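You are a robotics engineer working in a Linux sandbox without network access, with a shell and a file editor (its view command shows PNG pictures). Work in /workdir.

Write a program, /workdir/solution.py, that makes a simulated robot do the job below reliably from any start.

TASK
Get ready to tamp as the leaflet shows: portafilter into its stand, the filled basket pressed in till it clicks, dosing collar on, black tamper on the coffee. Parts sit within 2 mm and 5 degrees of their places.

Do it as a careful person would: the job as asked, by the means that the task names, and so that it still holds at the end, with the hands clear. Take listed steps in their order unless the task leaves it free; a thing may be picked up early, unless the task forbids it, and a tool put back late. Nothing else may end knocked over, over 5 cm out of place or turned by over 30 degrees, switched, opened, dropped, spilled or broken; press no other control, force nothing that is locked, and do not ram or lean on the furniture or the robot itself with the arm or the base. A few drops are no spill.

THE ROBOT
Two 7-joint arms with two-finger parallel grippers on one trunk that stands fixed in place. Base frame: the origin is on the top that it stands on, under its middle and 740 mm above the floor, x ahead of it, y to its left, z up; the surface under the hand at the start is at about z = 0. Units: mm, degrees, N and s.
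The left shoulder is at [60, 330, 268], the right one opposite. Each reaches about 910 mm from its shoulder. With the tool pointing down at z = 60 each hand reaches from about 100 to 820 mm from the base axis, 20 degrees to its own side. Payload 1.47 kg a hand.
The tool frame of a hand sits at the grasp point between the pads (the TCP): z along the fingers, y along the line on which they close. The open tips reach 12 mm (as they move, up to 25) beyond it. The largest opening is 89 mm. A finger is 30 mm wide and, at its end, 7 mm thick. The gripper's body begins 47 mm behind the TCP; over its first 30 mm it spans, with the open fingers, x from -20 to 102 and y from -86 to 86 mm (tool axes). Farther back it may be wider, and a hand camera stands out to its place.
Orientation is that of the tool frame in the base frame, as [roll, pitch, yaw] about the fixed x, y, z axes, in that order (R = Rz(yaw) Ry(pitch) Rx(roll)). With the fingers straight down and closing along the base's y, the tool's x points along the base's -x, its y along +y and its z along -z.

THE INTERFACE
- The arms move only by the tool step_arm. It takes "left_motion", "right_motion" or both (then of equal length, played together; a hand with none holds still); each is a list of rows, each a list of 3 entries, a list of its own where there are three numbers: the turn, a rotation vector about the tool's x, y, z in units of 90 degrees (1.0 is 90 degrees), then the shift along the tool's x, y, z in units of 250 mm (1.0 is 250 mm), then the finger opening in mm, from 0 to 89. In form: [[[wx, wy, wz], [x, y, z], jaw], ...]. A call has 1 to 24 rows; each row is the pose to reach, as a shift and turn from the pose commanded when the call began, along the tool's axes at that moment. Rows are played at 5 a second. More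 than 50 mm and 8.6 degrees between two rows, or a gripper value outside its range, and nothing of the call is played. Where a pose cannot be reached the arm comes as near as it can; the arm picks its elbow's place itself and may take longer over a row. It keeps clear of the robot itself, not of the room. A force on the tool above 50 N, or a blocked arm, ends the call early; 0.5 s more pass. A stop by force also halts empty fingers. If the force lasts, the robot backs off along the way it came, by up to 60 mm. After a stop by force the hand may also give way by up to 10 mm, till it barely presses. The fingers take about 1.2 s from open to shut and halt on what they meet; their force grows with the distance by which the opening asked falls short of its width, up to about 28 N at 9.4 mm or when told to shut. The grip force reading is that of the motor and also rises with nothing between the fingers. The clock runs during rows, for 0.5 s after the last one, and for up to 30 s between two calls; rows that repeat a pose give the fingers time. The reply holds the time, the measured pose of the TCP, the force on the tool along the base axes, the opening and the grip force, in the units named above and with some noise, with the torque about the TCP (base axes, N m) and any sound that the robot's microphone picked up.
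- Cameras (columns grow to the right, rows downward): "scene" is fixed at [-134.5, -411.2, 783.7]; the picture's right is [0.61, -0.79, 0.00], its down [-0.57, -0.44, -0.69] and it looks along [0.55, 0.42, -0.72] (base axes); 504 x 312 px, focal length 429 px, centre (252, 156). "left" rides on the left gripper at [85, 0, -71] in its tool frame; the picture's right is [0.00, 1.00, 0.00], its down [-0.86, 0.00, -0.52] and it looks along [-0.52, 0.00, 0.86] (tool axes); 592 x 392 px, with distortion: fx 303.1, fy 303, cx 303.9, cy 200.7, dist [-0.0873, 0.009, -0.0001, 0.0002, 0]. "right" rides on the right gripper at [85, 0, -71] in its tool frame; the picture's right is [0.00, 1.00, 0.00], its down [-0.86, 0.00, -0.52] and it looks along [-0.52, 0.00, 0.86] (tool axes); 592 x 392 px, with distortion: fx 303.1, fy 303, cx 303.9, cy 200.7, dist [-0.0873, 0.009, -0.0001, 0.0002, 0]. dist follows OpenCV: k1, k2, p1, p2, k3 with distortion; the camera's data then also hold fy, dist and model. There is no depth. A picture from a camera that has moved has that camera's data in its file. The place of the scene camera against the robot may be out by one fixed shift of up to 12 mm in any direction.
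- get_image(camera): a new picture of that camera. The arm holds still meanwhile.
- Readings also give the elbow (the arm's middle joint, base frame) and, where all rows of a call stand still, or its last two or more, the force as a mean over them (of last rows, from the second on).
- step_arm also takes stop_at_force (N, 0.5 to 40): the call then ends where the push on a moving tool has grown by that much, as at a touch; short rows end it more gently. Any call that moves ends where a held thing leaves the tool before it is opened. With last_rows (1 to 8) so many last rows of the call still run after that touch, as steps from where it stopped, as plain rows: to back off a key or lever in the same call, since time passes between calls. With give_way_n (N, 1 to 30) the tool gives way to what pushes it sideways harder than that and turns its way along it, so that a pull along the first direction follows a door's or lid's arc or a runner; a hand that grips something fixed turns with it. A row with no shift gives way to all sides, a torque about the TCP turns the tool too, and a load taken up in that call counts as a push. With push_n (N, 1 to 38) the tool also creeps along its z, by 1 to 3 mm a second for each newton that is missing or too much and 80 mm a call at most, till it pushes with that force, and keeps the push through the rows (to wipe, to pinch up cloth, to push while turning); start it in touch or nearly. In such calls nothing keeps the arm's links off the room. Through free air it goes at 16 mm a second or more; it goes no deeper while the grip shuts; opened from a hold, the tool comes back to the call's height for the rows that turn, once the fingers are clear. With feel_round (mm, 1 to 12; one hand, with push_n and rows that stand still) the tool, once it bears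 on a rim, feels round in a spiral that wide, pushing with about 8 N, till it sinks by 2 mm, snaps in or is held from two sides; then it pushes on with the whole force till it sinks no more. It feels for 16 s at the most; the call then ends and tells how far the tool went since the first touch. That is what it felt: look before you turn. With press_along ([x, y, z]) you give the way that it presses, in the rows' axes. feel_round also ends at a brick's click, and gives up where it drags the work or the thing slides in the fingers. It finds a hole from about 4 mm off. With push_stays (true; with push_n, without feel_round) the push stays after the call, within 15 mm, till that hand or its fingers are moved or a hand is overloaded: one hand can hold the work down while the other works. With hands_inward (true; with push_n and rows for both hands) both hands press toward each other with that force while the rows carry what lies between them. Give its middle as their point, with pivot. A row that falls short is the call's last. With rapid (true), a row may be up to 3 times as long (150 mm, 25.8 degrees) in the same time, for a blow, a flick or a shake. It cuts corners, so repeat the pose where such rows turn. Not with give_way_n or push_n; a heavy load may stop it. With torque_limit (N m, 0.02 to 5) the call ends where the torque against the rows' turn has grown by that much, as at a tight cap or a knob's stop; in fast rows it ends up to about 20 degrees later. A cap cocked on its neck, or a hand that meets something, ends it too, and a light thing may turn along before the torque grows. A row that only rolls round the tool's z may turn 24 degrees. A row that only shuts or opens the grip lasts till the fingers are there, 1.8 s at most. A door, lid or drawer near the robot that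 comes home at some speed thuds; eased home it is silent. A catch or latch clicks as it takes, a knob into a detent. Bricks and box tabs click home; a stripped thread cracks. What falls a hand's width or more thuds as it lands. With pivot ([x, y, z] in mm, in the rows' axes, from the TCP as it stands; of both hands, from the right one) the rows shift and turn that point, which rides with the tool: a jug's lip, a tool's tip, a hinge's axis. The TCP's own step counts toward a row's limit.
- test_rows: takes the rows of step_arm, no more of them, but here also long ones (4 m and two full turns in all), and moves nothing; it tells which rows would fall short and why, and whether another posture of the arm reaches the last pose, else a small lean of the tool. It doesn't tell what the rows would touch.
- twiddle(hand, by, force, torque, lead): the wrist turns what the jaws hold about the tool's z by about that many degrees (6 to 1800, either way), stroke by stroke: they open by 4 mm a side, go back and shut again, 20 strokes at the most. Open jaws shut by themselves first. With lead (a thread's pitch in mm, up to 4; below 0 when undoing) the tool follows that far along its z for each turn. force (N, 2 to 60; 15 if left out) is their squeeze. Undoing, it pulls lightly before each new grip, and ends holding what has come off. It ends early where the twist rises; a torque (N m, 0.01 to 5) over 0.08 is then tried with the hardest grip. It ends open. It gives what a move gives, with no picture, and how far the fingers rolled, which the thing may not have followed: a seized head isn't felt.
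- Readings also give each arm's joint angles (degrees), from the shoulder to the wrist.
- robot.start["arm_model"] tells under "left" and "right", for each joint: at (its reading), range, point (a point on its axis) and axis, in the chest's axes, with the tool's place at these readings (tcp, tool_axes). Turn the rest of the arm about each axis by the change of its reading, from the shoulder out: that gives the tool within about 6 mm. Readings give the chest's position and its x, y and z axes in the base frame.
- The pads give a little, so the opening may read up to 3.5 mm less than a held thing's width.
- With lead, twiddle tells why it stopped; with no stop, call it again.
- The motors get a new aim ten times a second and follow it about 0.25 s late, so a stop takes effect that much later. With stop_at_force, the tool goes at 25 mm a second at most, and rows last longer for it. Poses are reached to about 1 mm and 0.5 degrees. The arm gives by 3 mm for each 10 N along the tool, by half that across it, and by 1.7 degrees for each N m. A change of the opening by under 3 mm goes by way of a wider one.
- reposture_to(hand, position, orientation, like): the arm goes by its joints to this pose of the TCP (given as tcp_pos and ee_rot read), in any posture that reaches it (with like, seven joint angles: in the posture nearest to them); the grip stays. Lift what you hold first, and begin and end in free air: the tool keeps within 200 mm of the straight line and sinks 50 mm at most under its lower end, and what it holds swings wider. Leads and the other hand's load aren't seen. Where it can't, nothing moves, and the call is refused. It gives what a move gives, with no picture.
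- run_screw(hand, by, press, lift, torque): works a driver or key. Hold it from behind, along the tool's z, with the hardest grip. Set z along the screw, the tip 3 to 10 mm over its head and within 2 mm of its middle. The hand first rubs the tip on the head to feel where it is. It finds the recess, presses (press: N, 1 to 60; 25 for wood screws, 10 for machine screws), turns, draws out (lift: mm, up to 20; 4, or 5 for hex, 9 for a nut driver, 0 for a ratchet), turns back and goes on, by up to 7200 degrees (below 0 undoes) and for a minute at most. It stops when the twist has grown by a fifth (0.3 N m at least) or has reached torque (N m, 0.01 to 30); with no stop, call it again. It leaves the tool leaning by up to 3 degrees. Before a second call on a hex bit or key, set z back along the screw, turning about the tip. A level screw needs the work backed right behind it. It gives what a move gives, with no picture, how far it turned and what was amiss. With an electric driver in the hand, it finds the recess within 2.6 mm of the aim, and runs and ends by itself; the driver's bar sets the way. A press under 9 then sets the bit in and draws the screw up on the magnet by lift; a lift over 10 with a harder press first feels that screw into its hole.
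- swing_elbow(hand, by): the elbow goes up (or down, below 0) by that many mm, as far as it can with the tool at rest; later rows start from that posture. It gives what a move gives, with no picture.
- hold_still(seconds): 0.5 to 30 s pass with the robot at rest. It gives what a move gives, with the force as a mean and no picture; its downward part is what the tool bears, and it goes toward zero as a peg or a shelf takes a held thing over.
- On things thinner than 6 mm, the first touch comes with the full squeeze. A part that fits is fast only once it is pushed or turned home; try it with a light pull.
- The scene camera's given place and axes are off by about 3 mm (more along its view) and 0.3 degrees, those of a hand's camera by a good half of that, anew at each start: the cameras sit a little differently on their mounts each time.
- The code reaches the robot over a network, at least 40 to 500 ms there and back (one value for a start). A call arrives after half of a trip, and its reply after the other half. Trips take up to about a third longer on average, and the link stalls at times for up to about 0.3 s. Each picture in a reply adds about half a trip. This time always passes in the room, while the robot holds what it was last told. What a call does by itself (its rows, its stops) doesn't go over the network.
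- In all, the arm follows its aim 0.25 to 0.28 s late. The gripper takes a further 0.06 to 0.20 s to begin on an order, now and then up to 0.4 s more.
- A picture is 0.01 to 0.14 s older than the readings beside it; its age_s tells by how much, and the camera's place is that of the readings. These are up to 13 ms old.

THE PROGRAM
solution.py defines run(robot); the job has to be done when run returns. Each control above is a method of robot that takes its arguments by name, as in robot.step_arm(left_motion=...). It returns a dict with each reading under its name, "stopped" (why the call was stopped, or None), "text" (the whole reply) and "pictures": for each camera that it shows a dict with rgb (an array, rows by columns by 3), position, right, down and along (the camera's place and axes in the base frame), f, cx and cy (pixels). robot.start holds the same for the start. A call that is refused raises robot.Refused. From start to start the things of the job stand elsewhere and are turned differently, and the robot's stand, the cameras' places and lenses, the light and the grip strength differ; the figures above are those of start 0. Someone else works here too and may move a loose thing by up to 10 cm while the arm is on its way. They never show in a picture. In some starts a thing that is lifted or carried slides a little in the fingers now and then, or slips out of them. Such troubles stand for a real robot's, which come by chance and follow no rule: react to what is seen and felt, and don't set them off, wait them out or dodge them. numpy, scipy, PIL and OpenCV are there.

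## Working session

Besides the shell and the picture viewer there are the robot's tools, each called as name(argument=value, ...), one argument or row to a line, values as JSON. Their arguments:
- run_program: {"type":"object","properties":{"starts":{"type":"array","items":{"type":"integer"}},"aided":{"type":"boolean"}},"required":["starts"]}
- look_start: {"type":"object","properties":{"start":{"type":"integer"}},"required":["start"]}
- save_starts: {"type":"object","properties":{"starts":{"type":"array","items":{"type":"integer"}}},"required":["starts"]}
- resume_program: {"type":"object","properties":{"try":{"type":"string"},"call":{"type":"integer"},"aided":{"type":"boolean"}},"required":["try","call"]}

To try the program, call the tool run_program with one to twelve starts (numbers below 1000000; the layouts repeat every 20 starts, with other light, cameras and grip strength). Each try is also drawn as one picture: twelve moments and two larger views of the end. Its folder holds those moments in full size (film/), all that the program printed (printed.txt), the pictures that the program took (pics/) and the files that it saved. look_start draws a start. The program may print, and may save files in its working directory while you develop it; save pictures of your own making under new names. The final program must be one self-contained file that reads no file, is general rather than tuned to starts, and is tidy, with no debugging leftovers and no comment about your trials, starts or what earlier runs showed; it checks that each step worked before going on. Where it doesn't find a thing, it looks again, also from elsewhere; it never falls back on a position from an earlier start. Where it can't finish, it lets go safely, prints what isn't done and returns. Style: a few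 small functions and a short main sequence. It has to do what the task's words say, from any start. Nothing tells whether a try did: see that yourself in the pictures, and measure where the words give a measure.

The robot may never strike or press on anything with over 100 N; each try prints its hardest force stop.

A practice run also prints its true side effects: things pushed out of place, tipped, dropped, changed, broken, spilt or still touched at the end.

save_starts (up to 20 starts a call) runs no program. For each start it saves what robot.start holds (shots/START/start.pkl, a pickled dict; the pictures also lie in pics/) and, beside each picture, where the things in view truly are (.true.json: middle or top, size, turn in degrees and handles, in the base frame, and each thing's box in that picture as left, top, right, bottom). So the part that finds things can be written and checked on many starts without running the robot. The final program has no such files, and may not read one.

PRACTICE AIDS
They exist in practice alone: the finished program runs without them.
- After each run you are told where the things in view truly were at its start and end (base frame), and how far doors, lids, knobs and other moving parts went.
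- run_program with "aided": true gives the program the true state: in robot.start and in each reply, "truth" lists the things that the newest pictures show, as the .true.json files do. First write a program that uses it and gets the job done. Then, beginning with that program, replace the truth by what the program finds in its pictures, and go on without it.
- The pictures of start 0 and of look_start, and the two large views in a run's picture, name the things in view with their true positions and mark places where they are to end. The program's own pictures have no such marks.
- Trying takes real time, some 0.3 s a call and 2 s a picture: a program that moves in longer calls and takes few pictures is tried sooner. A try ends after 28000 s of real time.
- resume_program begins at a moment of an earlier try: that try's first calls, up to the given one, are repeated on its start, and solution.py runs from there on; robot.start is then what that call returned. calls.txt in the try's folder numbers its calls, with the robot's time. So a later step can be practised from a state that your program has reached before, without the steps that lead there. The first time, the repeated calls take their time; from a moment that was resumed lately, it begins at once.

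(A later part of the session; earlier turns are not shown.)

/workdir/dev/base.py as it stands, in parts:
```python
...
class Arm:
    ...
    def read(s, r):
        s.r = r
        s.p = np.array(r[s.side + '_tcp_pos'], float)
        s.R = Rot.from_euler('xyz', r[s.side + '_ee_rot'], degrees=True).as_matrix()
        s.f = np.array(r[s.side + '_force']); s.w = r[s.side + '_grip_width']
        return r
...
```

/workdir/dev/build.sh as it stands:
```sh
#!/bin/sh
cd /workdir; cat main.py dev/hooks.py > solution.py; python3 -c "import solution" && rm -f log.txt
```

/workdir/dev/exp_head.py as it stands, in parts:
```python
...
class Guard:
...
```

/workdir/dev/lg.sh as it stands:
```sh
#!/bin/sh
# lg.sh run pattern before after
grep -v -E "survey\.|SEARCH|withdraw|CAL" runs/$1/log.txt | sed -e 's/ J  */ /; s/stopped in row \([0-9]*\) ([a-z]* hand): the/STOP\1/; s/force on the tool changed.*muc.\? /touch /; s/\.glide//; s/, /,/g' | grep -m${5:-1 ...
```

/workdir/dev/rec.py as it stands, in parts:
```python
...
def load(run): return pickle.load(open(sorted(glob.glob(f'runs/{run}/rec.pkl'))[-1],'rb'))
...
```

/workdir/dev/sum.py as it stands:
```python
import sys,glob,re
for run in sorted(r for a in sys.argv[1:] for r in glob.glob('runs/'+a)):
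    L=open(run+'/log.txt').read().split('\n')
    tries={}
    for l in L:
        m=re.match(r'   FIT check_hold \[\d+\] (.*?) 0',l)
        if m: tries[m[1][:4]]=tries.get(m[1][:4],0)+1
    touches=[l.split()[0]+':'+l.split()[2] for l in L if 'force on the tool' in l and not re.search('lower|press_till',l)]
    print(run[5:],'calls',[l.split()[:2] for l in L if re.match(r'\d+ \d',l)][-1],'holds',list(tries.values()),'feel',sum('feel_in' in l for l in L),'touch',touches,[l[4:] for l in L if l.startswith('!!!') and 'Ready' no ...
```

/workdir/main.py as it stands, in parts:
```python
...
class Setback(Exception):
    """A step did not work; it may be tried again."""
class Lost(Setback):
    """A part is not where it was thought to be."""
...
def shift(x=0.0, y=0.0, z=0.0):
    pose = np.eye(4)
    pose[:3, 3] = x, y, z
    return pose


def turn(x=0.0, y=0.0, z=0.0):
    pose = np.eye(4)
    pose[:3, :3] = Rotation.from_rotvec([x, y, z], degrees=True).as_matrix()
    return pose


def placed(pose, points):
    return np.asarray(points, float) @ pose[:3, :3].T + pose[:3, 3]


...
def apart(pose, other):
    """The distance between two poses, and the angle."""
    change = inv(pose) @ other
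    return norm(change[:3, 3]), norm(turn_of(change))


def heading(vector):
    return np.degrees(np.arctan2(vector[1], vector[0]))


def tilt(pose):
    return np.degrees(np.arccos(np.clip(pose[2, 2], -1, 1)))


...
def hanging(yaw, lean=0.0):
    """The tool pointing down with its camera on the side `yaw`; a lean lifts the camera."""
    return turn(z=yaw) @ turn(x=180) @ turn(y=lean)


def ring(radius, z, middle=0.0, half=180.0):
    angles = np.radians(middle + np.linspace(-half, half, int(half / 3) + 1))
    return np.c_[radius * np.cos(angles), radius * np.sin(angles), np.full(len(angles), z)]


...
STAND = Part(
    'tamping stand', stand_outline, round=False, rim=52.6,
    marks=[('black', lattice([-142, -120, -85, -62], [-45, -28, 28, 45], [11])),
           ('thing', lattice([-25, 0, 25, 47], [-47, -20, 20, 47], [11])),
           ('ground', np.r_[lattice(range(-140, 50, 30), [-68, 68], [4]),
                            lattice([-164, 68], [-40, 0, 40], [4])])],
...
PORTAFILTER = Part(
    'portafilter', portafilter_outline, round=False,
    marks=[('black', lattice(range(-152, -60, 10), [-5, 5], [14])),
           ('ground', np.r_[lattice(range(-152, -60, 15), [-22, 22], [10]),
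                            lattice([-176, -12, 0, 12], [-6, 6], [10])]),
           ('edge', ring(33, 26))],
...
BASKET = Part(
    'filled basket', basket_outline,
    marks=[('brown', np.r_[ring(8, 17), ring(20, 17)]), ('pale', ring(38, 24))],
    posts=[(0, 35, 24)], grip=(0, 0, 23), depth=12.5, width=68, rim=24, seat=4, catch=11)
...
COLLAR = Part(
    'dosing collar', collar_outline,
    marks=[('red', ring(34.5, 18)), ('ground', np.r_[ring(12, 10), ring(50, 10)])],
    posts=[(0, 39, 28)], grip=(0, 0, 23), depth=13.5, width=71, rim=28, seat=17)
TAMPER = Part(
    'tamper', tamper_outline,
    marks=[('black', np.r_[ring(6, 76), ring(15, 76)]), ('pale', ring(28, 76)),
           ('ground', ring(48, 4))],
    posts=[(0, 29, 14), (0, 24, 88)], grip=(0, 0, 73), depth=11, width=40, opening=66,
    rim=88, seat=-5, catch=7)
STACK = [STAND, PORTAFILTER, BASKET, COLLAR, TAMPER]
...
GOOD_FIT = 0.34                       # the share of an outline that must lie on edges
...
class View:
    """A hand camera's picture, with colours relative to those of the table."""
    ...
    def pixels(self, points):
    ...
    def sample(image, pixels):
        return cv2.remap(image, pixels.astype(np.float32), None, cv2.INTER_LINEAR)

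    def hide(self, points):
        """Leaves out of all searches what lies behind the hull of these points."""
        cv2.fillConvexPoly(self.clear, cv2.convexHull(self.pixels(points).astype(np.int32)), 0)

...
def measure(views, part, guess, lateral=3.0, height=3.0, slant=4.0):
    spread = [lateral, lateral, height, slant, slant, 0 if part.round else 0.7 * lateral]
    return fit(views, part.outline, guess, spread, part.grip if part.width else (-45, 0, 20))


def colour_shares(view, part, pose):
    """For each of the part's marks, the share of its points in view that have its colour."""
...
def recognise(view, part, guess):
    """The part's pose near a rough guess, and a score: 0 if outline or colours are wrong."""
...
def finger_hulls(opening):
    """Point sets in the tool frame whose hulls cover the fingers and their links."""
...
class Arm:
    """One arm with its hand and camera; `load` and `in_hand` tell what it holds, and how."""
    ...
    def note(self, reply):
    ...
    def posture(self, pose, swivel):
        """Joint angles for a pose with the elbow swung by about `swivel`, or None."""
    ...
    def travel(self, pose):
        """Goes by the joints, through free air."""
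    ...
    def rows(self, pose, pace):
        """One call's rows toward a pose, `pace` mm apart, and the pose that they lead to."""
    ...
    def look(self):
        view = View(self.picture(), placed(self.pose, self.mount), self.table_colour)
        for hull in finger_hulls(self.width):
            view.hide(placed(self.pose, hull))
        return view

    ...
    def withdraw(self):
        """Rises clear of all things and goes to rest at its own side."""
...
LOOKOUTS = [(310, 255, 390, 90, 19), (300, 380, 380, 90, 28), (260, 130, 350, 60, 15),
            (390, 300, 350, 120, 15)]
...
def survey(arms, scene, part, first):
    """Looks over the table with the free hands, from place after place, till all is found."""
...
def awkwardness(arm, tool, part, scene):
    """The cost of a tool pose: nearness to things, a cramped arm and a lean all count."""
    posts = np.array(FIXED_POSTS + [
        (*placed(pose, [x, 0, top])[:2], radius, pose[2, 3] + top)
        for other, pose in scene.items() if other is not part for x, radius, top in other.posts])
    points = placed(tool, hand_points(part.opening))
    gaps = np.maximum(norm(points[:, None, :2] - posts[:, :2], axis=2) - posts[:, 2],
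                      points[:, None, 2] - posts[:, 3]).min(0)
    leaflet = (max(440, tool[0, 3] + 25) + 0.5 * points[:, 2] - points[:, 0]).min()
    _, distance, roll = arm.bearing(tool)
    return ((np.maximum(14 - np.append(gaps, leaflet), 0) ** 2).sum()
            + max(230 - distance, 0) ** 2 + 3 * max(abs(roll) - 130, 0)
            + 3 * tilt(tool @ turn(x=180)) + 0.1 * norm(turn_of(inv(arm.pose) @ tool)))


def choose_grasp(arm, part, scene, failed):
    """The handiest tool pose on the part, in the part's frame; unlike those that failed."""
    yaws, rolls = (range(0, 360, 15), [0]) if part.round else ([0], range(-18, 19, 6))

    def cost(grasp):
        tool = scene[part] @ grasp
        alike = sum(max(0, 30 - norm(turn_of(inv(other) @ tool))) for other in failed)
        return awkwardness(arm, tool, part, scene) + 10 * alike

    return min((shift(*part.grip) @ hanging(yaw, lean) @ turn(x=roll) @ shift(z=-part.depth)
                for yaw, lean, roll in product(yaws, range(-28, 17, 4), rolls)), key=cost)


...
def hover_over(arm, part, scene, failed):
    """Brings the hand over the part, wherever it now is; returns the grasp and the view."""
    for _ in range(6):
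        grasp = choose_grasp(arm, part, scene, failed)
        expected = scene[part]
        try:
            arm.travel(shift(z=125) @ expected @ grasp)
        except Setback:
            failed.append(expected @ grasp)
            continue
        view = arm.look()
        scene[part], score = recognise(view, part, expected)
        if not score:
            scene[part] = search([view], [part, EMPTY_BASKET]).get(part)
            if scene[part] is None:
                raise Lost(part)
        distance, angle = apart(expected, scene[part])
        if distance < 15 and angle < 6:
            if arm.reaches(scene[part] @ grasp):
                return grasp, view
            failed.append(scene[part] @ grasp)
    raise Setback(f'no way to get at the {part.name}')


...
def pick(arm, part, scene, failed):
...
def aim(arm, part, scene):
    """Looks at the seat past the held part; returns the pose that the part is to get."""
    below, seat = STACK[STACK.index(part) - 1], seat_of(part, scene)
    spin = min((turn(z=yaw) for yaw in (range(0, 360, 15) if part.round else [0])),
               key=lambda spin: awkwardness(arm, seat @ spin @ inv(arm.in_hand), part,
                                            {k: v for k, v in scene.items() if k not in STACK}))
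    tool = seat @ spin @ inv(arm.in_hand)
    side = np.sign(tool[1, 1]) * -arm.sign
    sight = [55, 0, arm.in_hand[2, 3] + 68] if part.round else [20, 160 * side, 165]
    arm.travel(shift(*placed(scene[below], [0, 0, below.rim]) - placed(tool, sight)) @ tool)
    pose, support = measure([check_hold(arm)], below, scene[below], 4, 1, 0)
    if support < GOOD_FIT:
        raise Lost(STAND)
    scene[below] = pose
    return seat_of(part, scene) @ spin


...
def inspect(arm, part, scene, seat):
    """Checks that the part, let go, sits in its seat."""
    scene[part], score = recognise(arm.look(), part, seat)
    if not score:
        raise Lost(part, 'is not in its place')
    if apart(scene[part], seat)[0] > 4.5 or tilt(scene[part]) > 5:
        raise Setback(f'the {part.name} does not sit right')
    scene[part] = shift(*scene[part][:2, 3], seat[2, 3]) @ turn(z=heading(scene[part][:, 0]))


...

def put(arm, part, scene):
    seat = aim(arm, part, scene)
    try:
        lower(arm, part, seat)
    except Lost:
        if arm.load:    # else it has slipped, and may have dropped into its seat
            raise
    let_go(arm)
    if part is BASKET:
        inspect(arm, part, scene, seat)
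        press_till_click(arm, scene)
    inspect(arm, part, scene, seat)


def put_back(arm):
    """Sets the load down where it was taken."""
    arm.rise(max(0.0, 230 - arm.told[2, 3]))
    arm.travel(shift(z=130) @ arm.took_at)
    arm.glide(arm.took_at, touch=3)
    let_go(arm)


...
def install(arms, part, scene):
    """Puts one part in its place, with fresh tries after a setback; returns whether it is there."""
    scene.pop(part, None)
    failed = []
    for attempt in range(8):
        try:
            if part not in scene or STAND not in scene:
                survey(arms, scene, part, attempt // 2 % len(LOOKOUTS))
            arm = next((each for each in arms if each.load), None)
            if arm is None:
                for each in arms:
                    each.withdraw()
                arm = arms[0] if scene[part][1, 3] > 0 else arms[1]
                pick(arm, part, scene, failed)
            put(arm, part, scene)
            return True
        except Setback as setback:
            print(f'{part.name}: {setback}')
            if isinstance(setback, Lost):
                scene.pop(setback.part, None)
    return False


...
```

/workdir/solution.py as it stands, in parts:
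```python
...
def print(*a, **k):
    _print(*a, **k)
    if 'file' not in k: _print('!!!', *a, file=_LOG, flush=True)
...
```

```bash
cd /workdir; python3 dev/sum.py '016_*'; grep -E "FIT|SEARCH.*stand|!!!|aim.travel" runs/016_start4/log.txt | cut -c1-170 | head -32; python3 dev/rec.py 3 0.9 016_start4:0,1,2,6,7,8
```

```text
016_start10 calls ['215', '321.8'] holds [5, 10, 5, 5] feel 0 touch [] ['filled basket: the filled basket does not sit right'] OK
016_start12 calls ['181', '331.1'] holds [5, 5, 5, 5] feel 0 touch [] [] OK
016_start13 calls ['184', '293.2'] holds [5, 5, 5, 5] feel 0 touch [] [] OK
016_start15 calls ['198', '353.2'] holds [5, 5, 5, 5] feel 0 touch [] ['filled basket: the filled basket is no longer where it was'] OK
016_start17 calls ['238', '404.7'] holds [7, 6, 7, 5] feel 0 touch [] ['portafilter: the portafilter is not in the hand', 'dosing collar: the dosing collar is not in the hand'] OK
016_start18 calls ['197', '348.1'] holds [5, 8, 5, 5] feel 1 touch [] [] OK
016_start19 calls ['181', '277.9'] holds [5, 5, 5, 5] feel 0 touch [] [] OK
016_start4 calls ['121', '217.3'] holds [10] feel 0 touch ['22:pick.glide'] ['portafilter: the tamping stand is no longer where it was', 'portafilter: the tamping stand is no longer where it was', 'portafilter: the tamping stand is no longer where it was', 'portafilter: the tamping stand is no longer where it was', 'portafilter: the tamping stand is no longer where it was', 'portafilter: the tamping stand is no longer where it was', 'portafilter: the tamping stand is no longer where it was', 'portafilter: the tamping stand is no longer where it was', 'Not done: portafilter, filled basket, dosing collar, tamper'] FAIL
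   SEARCH [0, 1] tamping stand [312.1   0.7  -1. ] ERR [-0.2 -1.5 -1.   0.   0. ]
   FIT hover_over [2] portafilter 1.51 [267.8 334.5   8. ] tilt 5.8 moved [2.4 1.4] ERR [-0.   0.2 -0.9  0.3  5.8]
   FIT pick [3] portafilter 0.51 [269.1 334.    8.8] tilt 1.2 moved [1.6 5. ] ERR [ 0.2  0.4 -0.2  0.2  1.2]
   FIT pick [2, 3] portafilter 0.60 [269.1 333.9   8.7] tilt 0.9 moved [1.6 5.2] ERR [ 0.2  0.3 -0.2  0.2  0.9]
   FIT check_hold [4] portafilter 0.51 [269.4 333.3   8.6] tilt 0.5 moved [0.7 1.1] ERR [ 0.6 -0.   1.   0.1  0.5]
   FIT check_hold [5] portafilter 0.57 [268.  333.5  24.5] tilt 1.1 moved [1.3 2. ] ERR [0.9 0.5 1.3 0.3 0.1]
31 49.5 put.aim.travel l [375.3, 164.8, 201.4] [176.3, 23.2, -7.1] F [-1.5, 0.2, -3.3] w 23.6 J [20, -3, 2, 123, 10, 81, 12]  
   FIT check_hold [6] portafilter 0.46 [439.5 156.3 169.4] tilt 1.2 moved [1.2 1.5] ERR [ 1.  -0.7  1.   0.   0.2]
   FIT aim [6] tamping stand 0.00 [312.1   0.7  -1. ] tilt 0.0 moved [0. 0.] ERR [-0.2 -1.5 -1.   0.   0. ]
!!! portafilter: the tamping stand is no longer where it was
   SEARCH [7] tamping stand [313.    2.7   0.2] ERR [ 0.8  1.   0.2 -0.6  0. ]
40 64.7 put.aim.travel l [379.0, 163.3, 206.7] [177.3, 22.8, -8.3] F [0.3, 0.1, -2.5] w 23.6 J [16, -2, 6, 122, 8, 82, 12]  
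   FIT check_hold [8] portafilter 0.46 [443.2 154.6 176.1] tilt 1.0 moved [1.5 1.3] ERR [ 0.5 -0.5  1.2  0.2 -1. ]
   FIT aim [8] tamping stand 0.00 [313.    2.7   0.2] tilt 0.0 moved [0. 0.] ERR [ 0.8  1.   0.2 -0.6  0. ]
!!! portafilter: the tamping stand is no longer where it was
   SEARCH [9] tamping stand None
   SEARCH [10] tamping stand [312.5   1.2   0.3] ERR [ 0.2 -0.6  0.3 -0.5  0. ]
53 87.6 put.aim.travel l [382.4, 158.3, 207.4] [178.1, 23.4, -8.6] F [-0.2, -1.2, -4.3] w 23.6 J [16, -1, 7, 120, 8, 83, 12]  
   FIT check_hold [11] portafilter 0.47 [446.7 150.5 176.8] tilt 0.8 moved [0.9 0.8] ERR [ 1.  -0.6  0.9  0.  -1.2]
   FIT aim [11] tamping stand 0.00 [312.5   1.2   0.3] tilt 0.0 moved [0. 0.] ERR [ 0.2 -0.6  0.3 -0.5  0. ]
!!! portafilter: the tamping stand is no longer where it was
   SEARCH [12] tamping stand None
   SEARCH [13] tamping stand None
   SEARCH [14] tamping stand [219.3  15.7   0.6] ERR [  1.6   1.4   0.6 179.4   0. ]
70 119.7 put.aim.travel l [193.4, 176.5, 215.9] [178.4, 24.1, 170.9] F [0.4, 0.5, -4.0] w 23.6 J [75, -78, 0, 172, -23, 78, -110]  
   FIT check_hold [15] portafilter 0.56 [129.6 184.3 186.1] tilt 2.3 moved [1.8 2.3] ERR [-1.4  0.7  0.9 -0.4  0.3]
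   FIT aim [15] tamping stand 0.00 [219.3  15.7   0.6] tilt 0.0 moved [0. 0.] ERR [  1.6   1.4   0.6 179.4   0. ]
!!! portafilter: the tamping stand is no longer where it was
   SEARCH [16] tamping stand None
   SEARCH [17] tamping stand [314.1   4.    0.2] ERR [ 1.8  2.3  0.2 -0.6  0. ]
83 145.0 put.aim.travel l [394.4, 155.2, 208.5] [179.4, 26.0, -9.7] F [-1.4, -0.9, -3.5] w 23.2 J [16, 4, 8, 114, 6, 87, 12]  
   FIT check_hold [18] portafilter 0.41 [456.9 145.8 177.8] tilt 1.5 moved [1.5 1.8] ERR [ 1.3  0.2  0.4 -0.5  0.5]
```

View /workdir/pics/a.png

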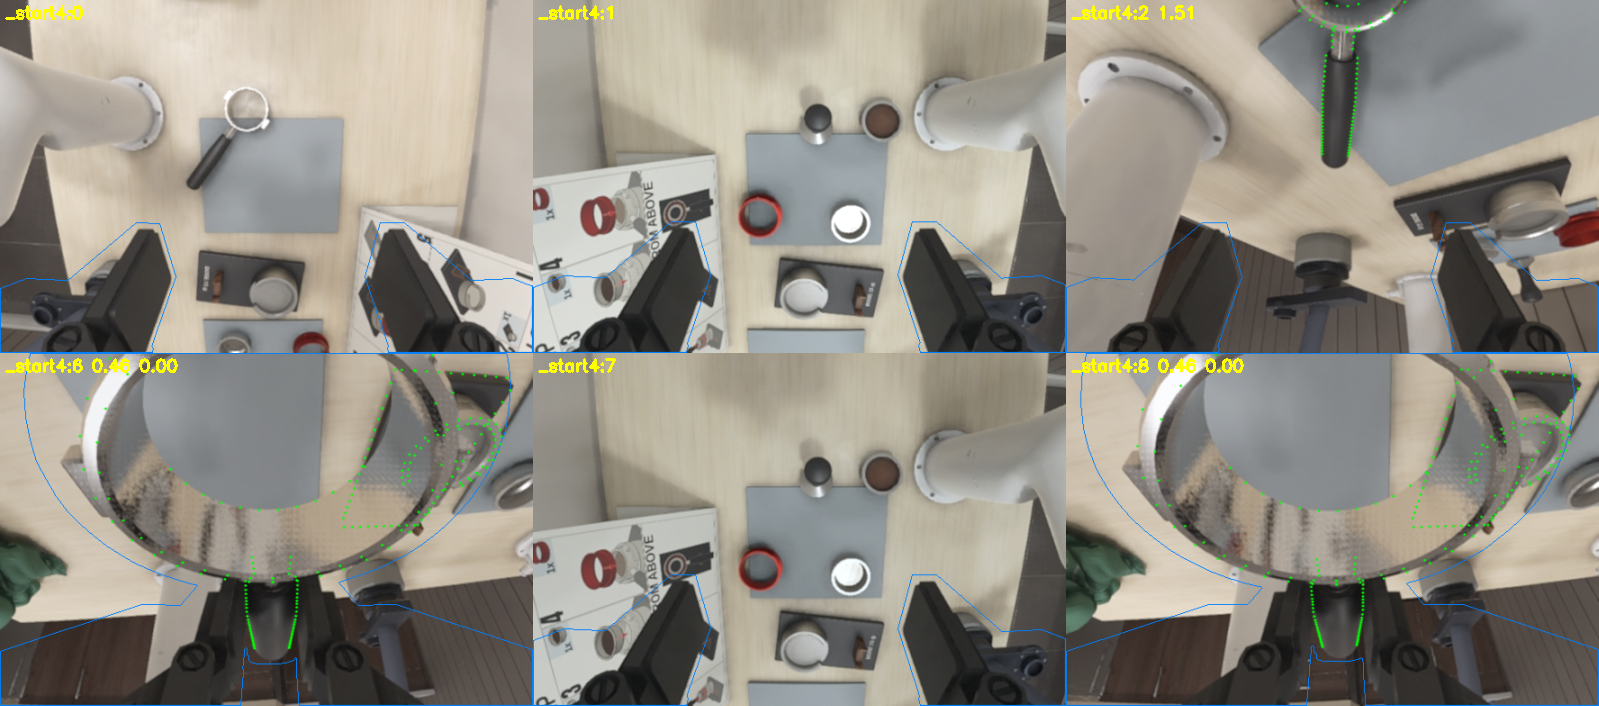

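```bash
cd /workdir; grep -h -E "pick.set_jaw l" runs/014_*/log.txt runs/016_*/log.txt | cut -c1-90; cat > dev/e3.py <<'EOF'

def run(robot):
    robot = Guard(robot, 300, 500)
    arm = Arm(robot, 'left'); arm.withdraw()
    for d in (210, 185, 160, 135):
        for rel in (0, 70, 120, -120):
            p = shift(60 + d * np.cos(np.radians(-15)), 330 + d * np.sin(np.radians(-15)), 35) @ hanging(-15 + rel)
            try:
                arm.travel(shift(z=125) @ p)
                t = robot.test_rows(**arm.rows(p, 20)[0])['text']
                print(d, rel, np.round(arm.note(robot.hold_still(seconds=.5))['left_joint angles']), t[:170].replace('\n', ' '))
            except Setback as e: print(d, rel, e, arm.posture(shift(z=125) @ p, 0))
EOF
cat main.py dev/exp_head.py dev/e3.py > solution.py
```

```text
(no output)
```

run_program(
  starts=[0],
  aided=true,
)

```text
start 0: the program ran to its end; ended at 80 s after 54 calls; force stops 0; side effects: none; picture: runs/017_start0/film.png
truly, at the start (base frame, mm): tamping stand middle [353.0, 9.0, 28.0], turned -101.0 degrees; bottomless portafilter middle [325.0, 278.0, 21.0], turned -81.0 degrees; dosing collar middle [426.0, -137.0, 22.0], turned 150.0 degrees; black tamper middle [385.0, -313.0, 49.0], turned 158.0 degrees; filled coffee basket middle [260.0, -238.0, 20.0], turned -66.0 degrees; tamping fittings board middle [340.0, -190.0, 4.0], turned -90.0 degrees; empty filter basket middle [280.0, -138.0, 20.0], turned -90.0 degrees; tamping leaflet middle [598.0, 1.0, 133.0], turned -92.0 degrees; tamping parts board middle [340.0, 210.0, 4.0], turned -90.0 degrees
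truly, at the end (base frame, mm): tamping stand middle [353.0, 9.0, 28.0], turned -101.0 degrees; bottomless portafilter middle [325.0, 278.0, 21.0], turned -81.0 degrees; dosing collar middle [426.0, -137.0, 22.0], turned 150.0 degrees; black tamper middle [385.0, -313.0, 49.0], turned 158.0 degrees; filled coffee basket middle [260.0, -238.0, 20.0], turned -66.0 degrees; tamping parts board middle [340.0, 210.0, 4.0], turned -90.0 degrees; tamping fittings board middle [340.0, -190.0, 4.0], turned -90.0 degrees; empty filter basket middle [280.0, -138.0, 20.0], turned -90.0 degrees; green t-shirt middle [252.0, 633.0, 44.0], its own corners (two of the hem, then the upper outer ends) [[244.0, 727.0, 4.0], [271.0, 623.0, 2.0], [123.0, 714.0, 12.0], [312.0, 702.0, 1.0]], the middle of its top edge [220.0, 523.0, 4.0], 12% lying open; tamping leaflet middle [598.0, 1.0, 133.0], turned -92.0 degrees
210 0 [ 15. -55.   0. 170.   0.  65.  -0.] every row is in reach
210 70 [ 14. -55.   1. 170.   1.  65.  69.] every row is in reach
210 120 [ 13. -55.   2. 170.   2.  65. 118.] every row is in reach
210 -120 [  16.  -55.   -2.  170.   -1.   65. -119.] every row is in reach
185 0 [ 15. -64.   0. 173.   0.  71.  -0.] every row is in reach
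185 70 [ 15. -64.  -0. 173.  -0.  71.  70.] every row is in reach
185 120 [ 15. -64.  -0. 173.  -0.  71. 120.] every row is in reach
185 -120 [  15.  -64.   -0.  173.   -0.   71. -120.] every row is in reach
160 0 [-22. -85.  32. 173.  32.  90. -34.] left hand would fall short: row 6, 7 (row 6: joint 2, 4 at its end (1 is at the shoulder); short by 10.0 mm and 0.0 degrees; another posture of the arm reaches the last p
160 70 [-22. -84.  32. 173.  32.  90.  37.] left hand would fall short: row 6, 7 (row 6: joint 2, 4 at its end (1 is at the shoulder); short by 10.0 mm and 0.0 degrees; another posture of the arm reaches the last p
160 120 [ 54. -86. -34. 173. -34.  92. 156.] left hand would fall short: row 6, 7 (row 6: joint 2, 4 at its end (1 is at the shoulder); short by 10.0 mm and 0.0 degrees; another posture of the arm reaches the last p
160 -120 [ 52. -85. -32. 173. -32.  90. -86.] left hand would fall short: row 6, 7 (row 6: joint 2, 4 at its end (1 is at the shoulder); short by 10.0 mm and 0.0 degrees; another posture of the arm reaches the last p
135 0 [  67. -104.  -37.  174.  -38.  108.   48.] left hand would fall short: row 4, 5, 6, 7 (row 4: joint 2, 4 at its end (1 is at the shoulder); short by 17.0 mm and 0.0 degrees; another posture of the arm reaches the 
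135 70 the left arm cannot get there [-41.91519098228304, -106.49030437993964, 38.68216971713315, 172.99999999999997, 40.23042773736095, 111.91217105579422, 17.791361777275313]
135 120 the left arm cannot get there [-41.924823200617446, -106.50103520929335, 38.683238008688654, 172.99999999999997, 40.23440472167208, 111.92112508012248, 67.78291014348147]
135 -120 [  69. -104.  -38.  173.  -39.  110.  -70.] left hand would fall short: row 3, 4, 5, 6, 7 (row 3: the arm would meet the robot's body; short by 15.0 mm and 0.0 degrees; no clear posture reaches the last pose from h
```

```bash
cd /workdir; cat > dev/t_sight.py <<'EOF'
import sys; sys.path.insert(0,'dev')
from rec import *
r=load('016_start4')[0]
def vis(part,lean,roll,sight,yaw=0):
    below=STACK[STACK.index(part)-1]
    grasp=shift(*part.grip)@hanging(yaw,lean)@turn(x=roll)@shift(z=-part.depth); ih=inv(grasp)
    B=shift(z=0); tool=shift(z=part.seat)@grasp
    s=sight(ih); tool=shift(*np.array([0,0,below.rim])-placed(tool,s))@tool
    pic=dict(r['picture']); R=tool[:3,:3]
    pic.update(right=R@[0,1,0],down=R@[-.857,0,-.515],along=R@[-.515,0,.857])
    v=View(pic,placed(tool,[85,0,-71]),r['white'])
    for h in finger_hulls(part.width): v.hide(placed(tool,h))
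    pose=tool@ih
    for x,rad,top in part.posts: v.hide(placed(pose@shift(x),np.r_[ring(rad,0),ring(rad,top)]))
    out=[]
    for c in below.outline(v.origin):
        c=c[np.isfinite(c).all(1)]; out.append((v.sample(v.clear,v.pixels(c)[None])>.99)[0])
    return f'{np.concatenate(out).mean():.2f}/{out[0].mean():.2f}/{pose[2,3]-below.rim:.0f}'
for S in ([20,160,165],[20,180,165],[0,190,190],[-20,170,190]):
  print(S)
  for roll in (-18,0,18): print('  PF roll',roll,[vis(PORTAFILTER,l,roll,lambda ih:S) for l in (-20,-16,-12,-8,0,8,16)])
for p in (BASKET,COLLAR,TAMPER):
    print(p.name,[[vis(p,l,0,lambda ih:[55,0,ih[2,3]+68],y) for l in (-28,-20,-12,0,8,16)] for y in ((0,90,180) if p is BASKET else (0,))])
EOF
python3 dev/t_sight.py; grep -h -E "pick.*set_jaw" runs/014_*/log.txt runs/016_*/log.txt | grep ' l \[' | cut -c1-100
```

```text
[20, 160, 165]
  PF roll -18 ['0.00/0.00/81', '0.22/0.43/82', '0.49/0.54/82', '0.62/0.67/82', '0.83/1.00/80', '0.89/1.00/76', '0.93/1.00/71']
  PF roll 0 ['0.00/0.00/135', '0.24/0.41/137', '0.46/0.48/138', '0.53/0.54/138', '0.66/0.65/137', '0.83/0.89/133', '0.89/1.00/126']
  PF roll 18 ['0.48/0.52/174', '0.50/0.52/177', '0.53/0.54/179', '0.56/0.57/180', '0.62/0.59/179', '0.70/0.65/174', '0.76/0.72/166']
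[20, 180, 165]
  PF roll -18 ['0.20/0.43/76', '0.43/0.59/76', '0.65/0.74/76', '0.79/1.00/76', '0.88/1.00/74', '0.95/1.00/70', '0.99/1.00/65']
  PF roll 0 ['0.19/0.37/135', '0.46/0.50/137', '0.54/0.57/138', '0.61/0.63/138', '0.84/1.00/137', '0.90/1.00/133', '0.94/1.00/126']
  PF roll 18 ['0.50/0.61/180', '0.53/0.61/183', '0.56/0.63/185', '0.60/0.65/186', '0.74/0.76/185', '0.87/0.96/181', '0.91/1.00/172']
[0, 190, 190]
  PF roll -18 ['0.15/0.37/88', '0.36/0.52/91', '0.63/0.72/92', '0.79/1.00/94', '0.88/1.00/95', '0.95/1.00/94', '1.00/1.00/91']
  PF roll 0 ['0.04/0.17/151', '0.42/0.46/155', '0.50/0.52/158', '0.58/0.59/160', '0.82/0.93/162', '0.90/1.00/160', '0.94/1.00/155']
  PF roll 18 ['0.50/0.54/199', '0.53/0.57/203', '0.57/0.59/207', '0.60/0.61/210', '0.72/0.72/212', '0.85/0.87/210', '0.91/1.00/203']
[-20, 170, 190]
  PF roll -18 ['0.00/0.00/87', '0.28/0.43/91', '0.52/0.52/94', '0.68/0.76/97', '0.84/1.00/101', '0.89/1.00/103', '0.90/1.00/102']
  PF roll 0 ['0.00/0.00/145', '0.22/0.35/150', '0.45/0.43/154', '0.52/0.50/158', '0.69/0.70/162', '0.87/1.00/163', '0.86/1.00/161']
  PF roll 18 ['0.41/0.43/186', '0.46/0.46/192', '0.50/0.48/197', '0.55/0.52/201', '0.63/0.57/206', '0.73/0.70/207', '0.80/0.78/203']
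filled basket [['0.78/1.00/81', '0.70/1.00/80', '0.65/1.00/77', '0.62/1.00/68', '0.61/1.00/59', '0.61/1.00/48'], ['1.00/1.00/81', '1.00/1.00/80', '1.00/1.00/77', '1.00/1.00/68', '1.00/1.00/59', '1.00/1.00/48'], ['0.56/1.00/81', '0.55/1.00/80', '0.56/1.00/77', '0.57/1.00/68', '0.58/1.00/59', '0.59/1.00/48']]
dosing collar [['1.00/1.00/81', '1.00/1.00/80', '1.00/1.00/77', '1.00/1.00/68', '1.00/1.00/59', '1.00/1.00/48']]
tamper [['0.73/0.70/70', '0.82/0.77/74', '0.96/0.90/75', '1.00/1.00/68', '1.00/1.00/58', '1.00/1.00/45']]
15 23.2 pick.set_jaw.glide l [330.3, 479.8, 339.5] [-179.8, -15.1, 90.0] F [1.1, 0.6, 0.6] w 88.9 J 
24 38.0 pick.set_jaw.glide l [386.8, 140.4, 40.7] [-179.0, -1.7, -139.0] F [-0.6, 0.0, 0.2] w 24.9 J
15 29.6 pick.set_jaw.glide l [330.1, 479.8, 339.7] [-179.9, -15.0, 90.0] F [-0.6, -0.3, -0.3] w 89.2
24 46.4 pick.set_jaw.glide l [253.5, 195.9, 34.5] [-178.0, 0.4, -55.9] F [0.9, 0.6, 0.7] w 24.8 J   
15 31.0 pick.set_jaw.glide l [330.0, 480.4, 339.6] [-179.9, -15.1, 90.0] F [0.1, -0.4, -0.7] w 88.9 
24 47.2 pick.set_jaw.glide l [301.3, 302.9, 37.5] [179.1, 2.9, -58.3] F [0.9, 0.3, 0.0] w 25.3 J   
15 27.0 pick.set_jaw.glide l [330.2, 480.3, 339.4] [179.9, -15.1, 90.1] F [-0.5, -0.3, 0.0] w 88.7 J
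24 42.8 pick.set_jaw.glide l [240.8, 198.9, 35.7] [172.8, 3.6, 176.7] F [-0.2, 0.2, -0.5] w 24.2 J  
15 28.5 pick.set_jaw.glide l [330.0, 479.4, 339.9] [179.9, -15.0, 90.1] F [0.6, -0.6, -0.1] w 88.6 J
24 43.9 pick.set_jaw.glide l [249.9, 211.3, 38.3] [178.5, 0.6, 128.1] F [0.2, 0.0, 0.7] w 25.0 J   
15 28.3 pick.set_jaw.glide l [330.2, 480.0, 339.8] [-180.0, -14.8, 90.0] F [0.1, 0.2, -0.7] w 89.1 J
24 45.0 pick.set_jaw.glide l [315.8, 249.3, 41.6] [-179.7, 2.5, -165.6] F [0.6, 0.3, 0.2] w 25.2 J  
15 25.6 pick.set_jaw.glide l [330.1, 479.6, 339.9] [-180.0, -15.1, 90.0] F [-0.1, 0.3, 0.1] w 88.8 J
24 37.3 pick.set_jaw.glide l [229.1, 278.6, 37.9] [-174.4, 16.1, 52.0] F [-1.2, 0.1, 4.0] w 25.3 J  
15 32.1 pick.set_jaw.glide l [329.6, 479.9, 340.2] [179.9, -14.8, 90.2] F [0.1, 0.7, -0.7] w 88.6 J 
24 47.5 pick.set_jaw.glide l [271.1, 325.0, 35.3] [-179.0, 6.3, 53.2] F [-0.6, -0.1, 0.5] w 24.9 J  
15 25.8 pick.set_jaw.glide l [330.0, 480.2, 340.0] [-180.0, -15.0, 90.0] F [0.3, 0.0, 1.1] w 88.9 J 
24 40.0 pick.set_jaw.glide l [375.7, 236.6, 35.5] [-179.1, 1.2, -110.5] F [0.3, 0.1, 0.1] w 24.7 J  
15 25.8 pick.set_jaw.glide l [329.5, 480.1, 340.0] [179.9, -14.9, 90.0] F [0.1, 0.1, 0.1] w 88.7 J  
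24 37.5 pick.set_jaw.glide l [337.6, 150.1, 36.7] [-179.8, 0.5, 4.5] F [-1.6, 0.8, 0.5] w 25.3 J   
23 41.4 pick.set_jaw.glide l [388.0, 139.9, 38.2] [176.4, -3.4, -138.4] F [0.1, 0.6, 0.7] w 24.5 J  
23 49.7 pick.set_jaw.glide l [300.4, 302.0, 36.9] [-178.5, 2.3, -58.5] F [0.4, 0.4, 0.7] w 24.8 J   
23 45.5 pick.set_jaw.glide l [244.4, 201.3, 33.4] [-179.8, 1.9, 176.9] F [0.8, 0.4, 0.9] w 25.2 J   
23 48.1 pick.set_jaw.glide l [328.2, 289.2, 36.0] [179.8, 5.9, -11.6] F [-0.2, 0.4, -1.0] w 24.8 J  
23 47.5 pick.set_jaw.glide l [310.3, 317.3, 34.3] [-178.6, -1.5, -146.8] F [-0.3, 0.1, -0.6] w 25.3 
49 96.4 pick.set_jaw.glide l [311.3, 313.0, 34.4] [-179.2, -1.8, -148.1] F [-0.5, 0.0, 0.1] w 25.1 J
23 45.8 pick.set_jaw.glide l [259.9, 328.5, 34.6] [-174.1, 3.1, 80.8] F [1.1, 0.0, 0.4] w 24.9 J   
23 41.5 pick.set_jaw.glide l [245.1, 322.3, 35.9] [179.3, 14.8, 52.6] F [2.3, -0.6, 4.7] w 24.7 J   
24 41.7 pick.set_jaw.glide l [227.9, 283.6, 40.1] [175.1, 23.3, 52.6] F [0.1, 0.7, -0.2] w 24.1 J   
```

```bash
cd /workdir; dev/lg.sh 016_start10 'not sit right' 22 14;  for p in 'portafilter is not' 'collar is not'; do dev/lg.sh 016_start17 "$p" 4 2; done
```

```text
   FIT pick [13] filled basket 0.63 [ 236.5 -401.9    8. ] tilt 19.4 moved [2.4 3.6] ERR [0.3 0.1 0.3 0.  1.4]
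   FIT pick [12,13] filled basket 0.65 [ 236.7 -402.4    7.9] tilt 18.6 moved [2.1 2.6] ERR [ 0.4 -0.3  0.3  0.   0.6]
64 105.8 pick r [237.0,-410.5,41.4] [172.2,1.0,-118.9] F [0.4,0.0,-0.4] w 88.9 
65 107.8 pick.set_jaw r [237.3,-410.6,41.8] [172.2,1.0,-118.9] F [0.1,-0.3,-0.1] w 68.3 
   FIT check_hold [14] filled basket 0.65 [ 235.6 -401.9    8.3] tilt 19.7 moved [1.3 2.9] ERR [-0.2  0.1  0.6  0.   1.7]
68 109.8 pick.rise r [237.1,-410.6,56.6] [172.2,1.0,-118.8] F [0.3,-0.2,0.0] w 68.3 
   FIT check_hold [15] filled basket 0.61 [ 235.5 -402.2   23.2] tilt 19.2 moved [0.3 0.4] ERR [-0.3 -0.1  0.5  0.   1.2]
71 113.0 pick.rise r [236.8,-410.6,159.1] [172.2,1.0,-118.9] F [0.0,0.1,-0.1] w 68.3 
72 116.0 put.aim.travel r [371.7,-11.9,149.2] [-177.6,-15.2,-79.7] F [-0.2,0.3,-0.2] w 68.3 [49,7,2,122,-15,61,140]  
   FIT check_hold [16] filled basket 0.68 [372.6 -14.9 114.9] tilt 0.2 moved [0.3 0.1] ERR [-0.3  0.1  0.9  0.  -0.8]
   FIT aim [16] portafilter 0.53 [390.3 -88.8  41.3] tilt 0.0 moved [1.6 0.3] ERR [0.5 0.4 1.3 0.4 0. ]
75 121.8 put.lower r [389.1,-86.3,133.5] [-177.6,-15.2,-79.3] F [-0.1,0.0,-1.0] w 68.3 
76 123.4 put.lower r [389.5,-87.2,108.3] [-177.6,-15.2,-79.3] F [1.1,0.4,0.6] w 68.3 
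   FIT check_hold [17] filled basket 0.65 [390.3 -89.8  74.2] tilt 0.3 moved [0.  0.1] ERR [-0.6  0.2  0.2  0.  -0.7]
79 125.5 put.lower r [389.6,-86.8,108.6] [-177.6,-15.2,-79.3] F [0.7,0.2,-0.2] w 68.3 
80 130.2 put.lower r [389.1,-86.2,86.7] [-177.6,-15.2,-79.3] F [-0.3,0.4,-0.2] w 68.3 STOP21 force on the tool changed by as mu 
81 131.5 put.lower r [389.0,-85.8,85.7] [-177.7,-15.2,-79.3] F [-0.1,-0.7,0.7] w 68.3 STOP4 touch 
   FIT check_hold [18] filled basket 0.72 [390.6 -89.   51.8] tilt 0.4 moved [0.2 0.1] ERR [-0.3  0.   0.8  0.  -0.6]
84 134.1 put.let_go.set_jaw r [389.9,-85.9,86.0] [-177.5,-15.6,-79.4] F [-0.2,-0.8,0.5] w 88.8 
85 135.3 put.let_go r [384.6,-74.8,128.4] [-177.5,-15.6,-79.3] F [0.5,0.4,-0.3] w 88.8 
86 136.1 put.let_go.set_jaw r [384.9,-75.0,128.2] [-177.5,-15.6,-79.4] F [-0.2,-0.2,0.0] w 88.8 
   FIT inspect [19] filled basket 1.26 [390.9 -86.4  42.8] tilt 7.0 moved [3.6 7. ] ERR [-1.   1.2 -2.3  0.   7. ]
!!! filled basket: the filled basket does not sit right
91 144.9 pick.hover_over.travel r [390.1,-89.8,202.9] [-175.8,-2.5,-50.1] F [-1.1,0.3,-1.2] w 88.8 [37,-13,0,136,-3,53,89]  
   FIT hover_over [20] filled basket 1.49 [391.5 -88.8  44.9] tilt 1.9 moved [3.3 5.2] ERR [-0.5 -0.1 -0.1  0.   1.9]
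94 test_rows every row is in reach
95 150.3 pick r [386.6,-85.9,118.9] [-178.5,-6.4,-49.8] F [0.0,-0.3,-0.3] w 88.8 
   FIT pick [21] filled basket 0.64 [391.7 -88.8  45.6] tilt 1.8 moved [0.7 0.3] ERR [-0.3 -0.2  0.6  0.   1.8]
   FIT pick [20,21] filled basket 0.70 [391.8 -89.2  45.8] tilt 1.0 moved [1. 1.] ERR [-0.2 -0.4  0.8  0.   1. ]
98 154.5 pick r [391.0,-88.4,81.3] [-179.5,-6.9,-49.7] F [-0.4,0.1,-0.3] w 88.8 
99 156.4 pick.set_jaw r [390.8,-88.0,81.3] [-179.5,-7.3,-49.7] F [-0.6,-0.1,0.3] w 68.4 
   FIT check_hold [22] filled basket 0.69 [391.9 -89.   45.7] tilt 0.7 moved [0.2 0.4] ERR [ 0.  -0.1  0.7  0.   0.7]
102 158.6 pick.rise r [390.2,-88.2,96.5] [-179.4,-7.3,-49.7] F [-1.0,0.8,0.1] w 68.4 
   FIT check_hold [23] filled basket 0.68 [393.5 -90.3  59.9] tilt 6.4 moved [2.5 7. ] ERR [ 0.4 -0.6  0.8  0.  -0.6]
105 161.5 pick.rise r [390.9,-88.0,161.4] [-179.5,-7.3,-49.7] F [0.0,0.0,-0.1] w 68.4 
106 162.6 put.aim.travel r [368.5,-35.8,170.8] [178.6,-1.2,-64.5] F [-0.8,-0.7,-0.5] w 68.4 [37,-3,7,130,0,55,109]  
   FIT check_hold [24] filled basket 0.69 [368.1 -36.5 134.5] tilt 0.5 moved [0.9 0.4] ERR [ 0.1 -1.4  1.5  0.   0.5]
   FIT check_hold [4] portafilter 0.46 [249.4 275.3   8.5] tilt 2.9 moved [6.  1.5] ERR [-0.2 -0.4  2.2 -0.3  2.9]
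26 50.0 pick.rise l [309.3,317.3,49.7] [-178.7,-1.6,-146.8] F [-0.4,-0.8,-3.1] w 25.3 
   FIT check_hold [5] portafilter 0.50 [248.  275.4  24.4] tilt 0.6 moved [0.8 3.4] ERR [ 0.1 -0.6  0.2 -0.2  0.6]
29 53.7 pick.rise l [310.6,317.3,135.1] [-178.3,-1.0,-146.7] F [-0.4,-0.9,-0.3] w 0.0 STOP7 held thing left the tool; the comman 
!!! portafilter: the portafilter is not in the hand
41 84.9 pick.hover_over.travel l [312.2,312.7,156.4] [-179.2,-0.6,-147.9] F [0.3,0.1,0.6] w 88.5 [4,-41,-1,164,1,57,-145]  
   FIT hover_over [8] portafilter 1.20 [251.5 276.    0.6] tilt 3.6 moved [2.1 0.6] ERR [ 1.   0.8 -3.4 -0.3  3.6]
   FIT check_hold [32] dosing collar 0.63 [386.5 -96.2   6.7] tilt 10.0 moved [1.1 0.7] ERR [ 0.   0.7  0.5  0.  -0. ]
147 256.1 pick.rise r [389.0,-91.1,56.9] [-171.0,1.0,164.4] F [0.1,0.2,-0.6] w 72.5 
   FIT check_hold [33] dosing collar 0.67 [386.8 -96.3  22.6] tilt 9.9 moved [0.1 0.1] ERR [-0.8  0.6  0.4  0.  -0.1]
150 260.2 pick.rise r [389.8,-90.9,159.5] [-170.8,0.8,164.5] F [-0.1,-1.3,-0.5] w 0.0 STOP7 held thing left the tool; the comma 
!!! dosing collar: the dosing collar is not in the hand
162 290.0 pick.hover_over.travel r [395.5,-91.2,164.9] [-177.2,0.2,164.8] F [0.6,0.1,0.3] w 89.0 [33,-5,3,133,-2,54,-127]  
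   FIT hover_over [36] dosing collar 1.29 [392.5 -93.6   4.2] tilt 8.0 moved [2.3 4.5] ERR [-0.2 -0.2 -1.9  0.  -1. ]
```

```bash
cd /workdir; python3 - <<'EOF'
s=open('main.py').read()
def sub(a,b,new):
    global s
    i=s.index(a); j=s.index(b,i) if b else len(s); s=s[:i]+new+s[j:]
def rep(a,b):
    global s
    assert s.count(a)==1,(s.count(a),a); s=s.replace(a,b)
rep("            + max(230 - distance, 0) ** 2 + 3 * max(abs(roll) - 130, 0)\n",
    "            + max(198 - distance, 0) ** 2 + max(225 - distance, 0) + 3 * max(abs(roll) - 130, 0)\n")
rep("    yaws, rolls = (range(0, 360, 15), [0]) if part.round else ([0], range(-18, 19, 6))\n",
"""    turns = (product(range(0, 360, 15), range(-28, 17, 4), [0]) if part.round
             else product([0], range(-12, 21, 4), range(-24, 25, 6)))
""")
rep("for yaw, lean, roll in product(yaws, range(-28, 17, 4), rolls)), key=cost)","for yaw, lean, roll in turns), key=cost)")
rep("[20, 160 * side, 165]","[20, 180 * side, 165]")
rep("""    scene[part], score = recognise(arm.look(), part, seat)
    if not score:
        raise Lost(part, 'is not in its place')
    if apart(scene[part], seat)[0] > 4.5 or tilt(scene[part]) > 5:
        raise Setback(f'the {part.name} does not sit right')
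    scene[part] = shift(*scene[part][:2, 3], seat[2, 3]) @ turn(z=heading(scene[part][:, 0]))
""","""    view = arm.look()
    pose, support = measure([view], part, seat, 2.5, 3, 3)
    if support < GOOD_FIT or colour_shares(view, part, pose)[0] < 0.5:
        raise Lost(part, 'is not in its place')
    scene[part] = pose
    if apart(pose, seat)[0] > 4.5 or tilt(pose) > 6:
        raise Setback(f'the {part.name} does not sit right')
    scene[part] = shift(*pose[:2, 3], seat[2, 3]) @ turn(z=heading(pose[:, 0]))
""")
sub("    for attempt in range(8):","            put(arm, part, scene)","""    for attempt in range(9):
        try:
            arm = next((each for each in arms if each.load), None)
            if arm and attempt % 3 == 0:    # another grip may do better
                failed.append(arm.took_at)
                put_back(arm)
            if part not in scene or STAND not in scene:
                survey(arms, scene, part, attempt // 2 % len(LOOKOUTS))
            if not (arm and arm.load):
                for each in arms:
                    each.withdraw()
                arm = arms[0] if scene[part][1, 3] > 0 else arms[1]
                pick(arm, part, scene, failed)
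""")
open('main.py','w').write(s)
EOF
dev/build.sh
```

```text
(no output)
```

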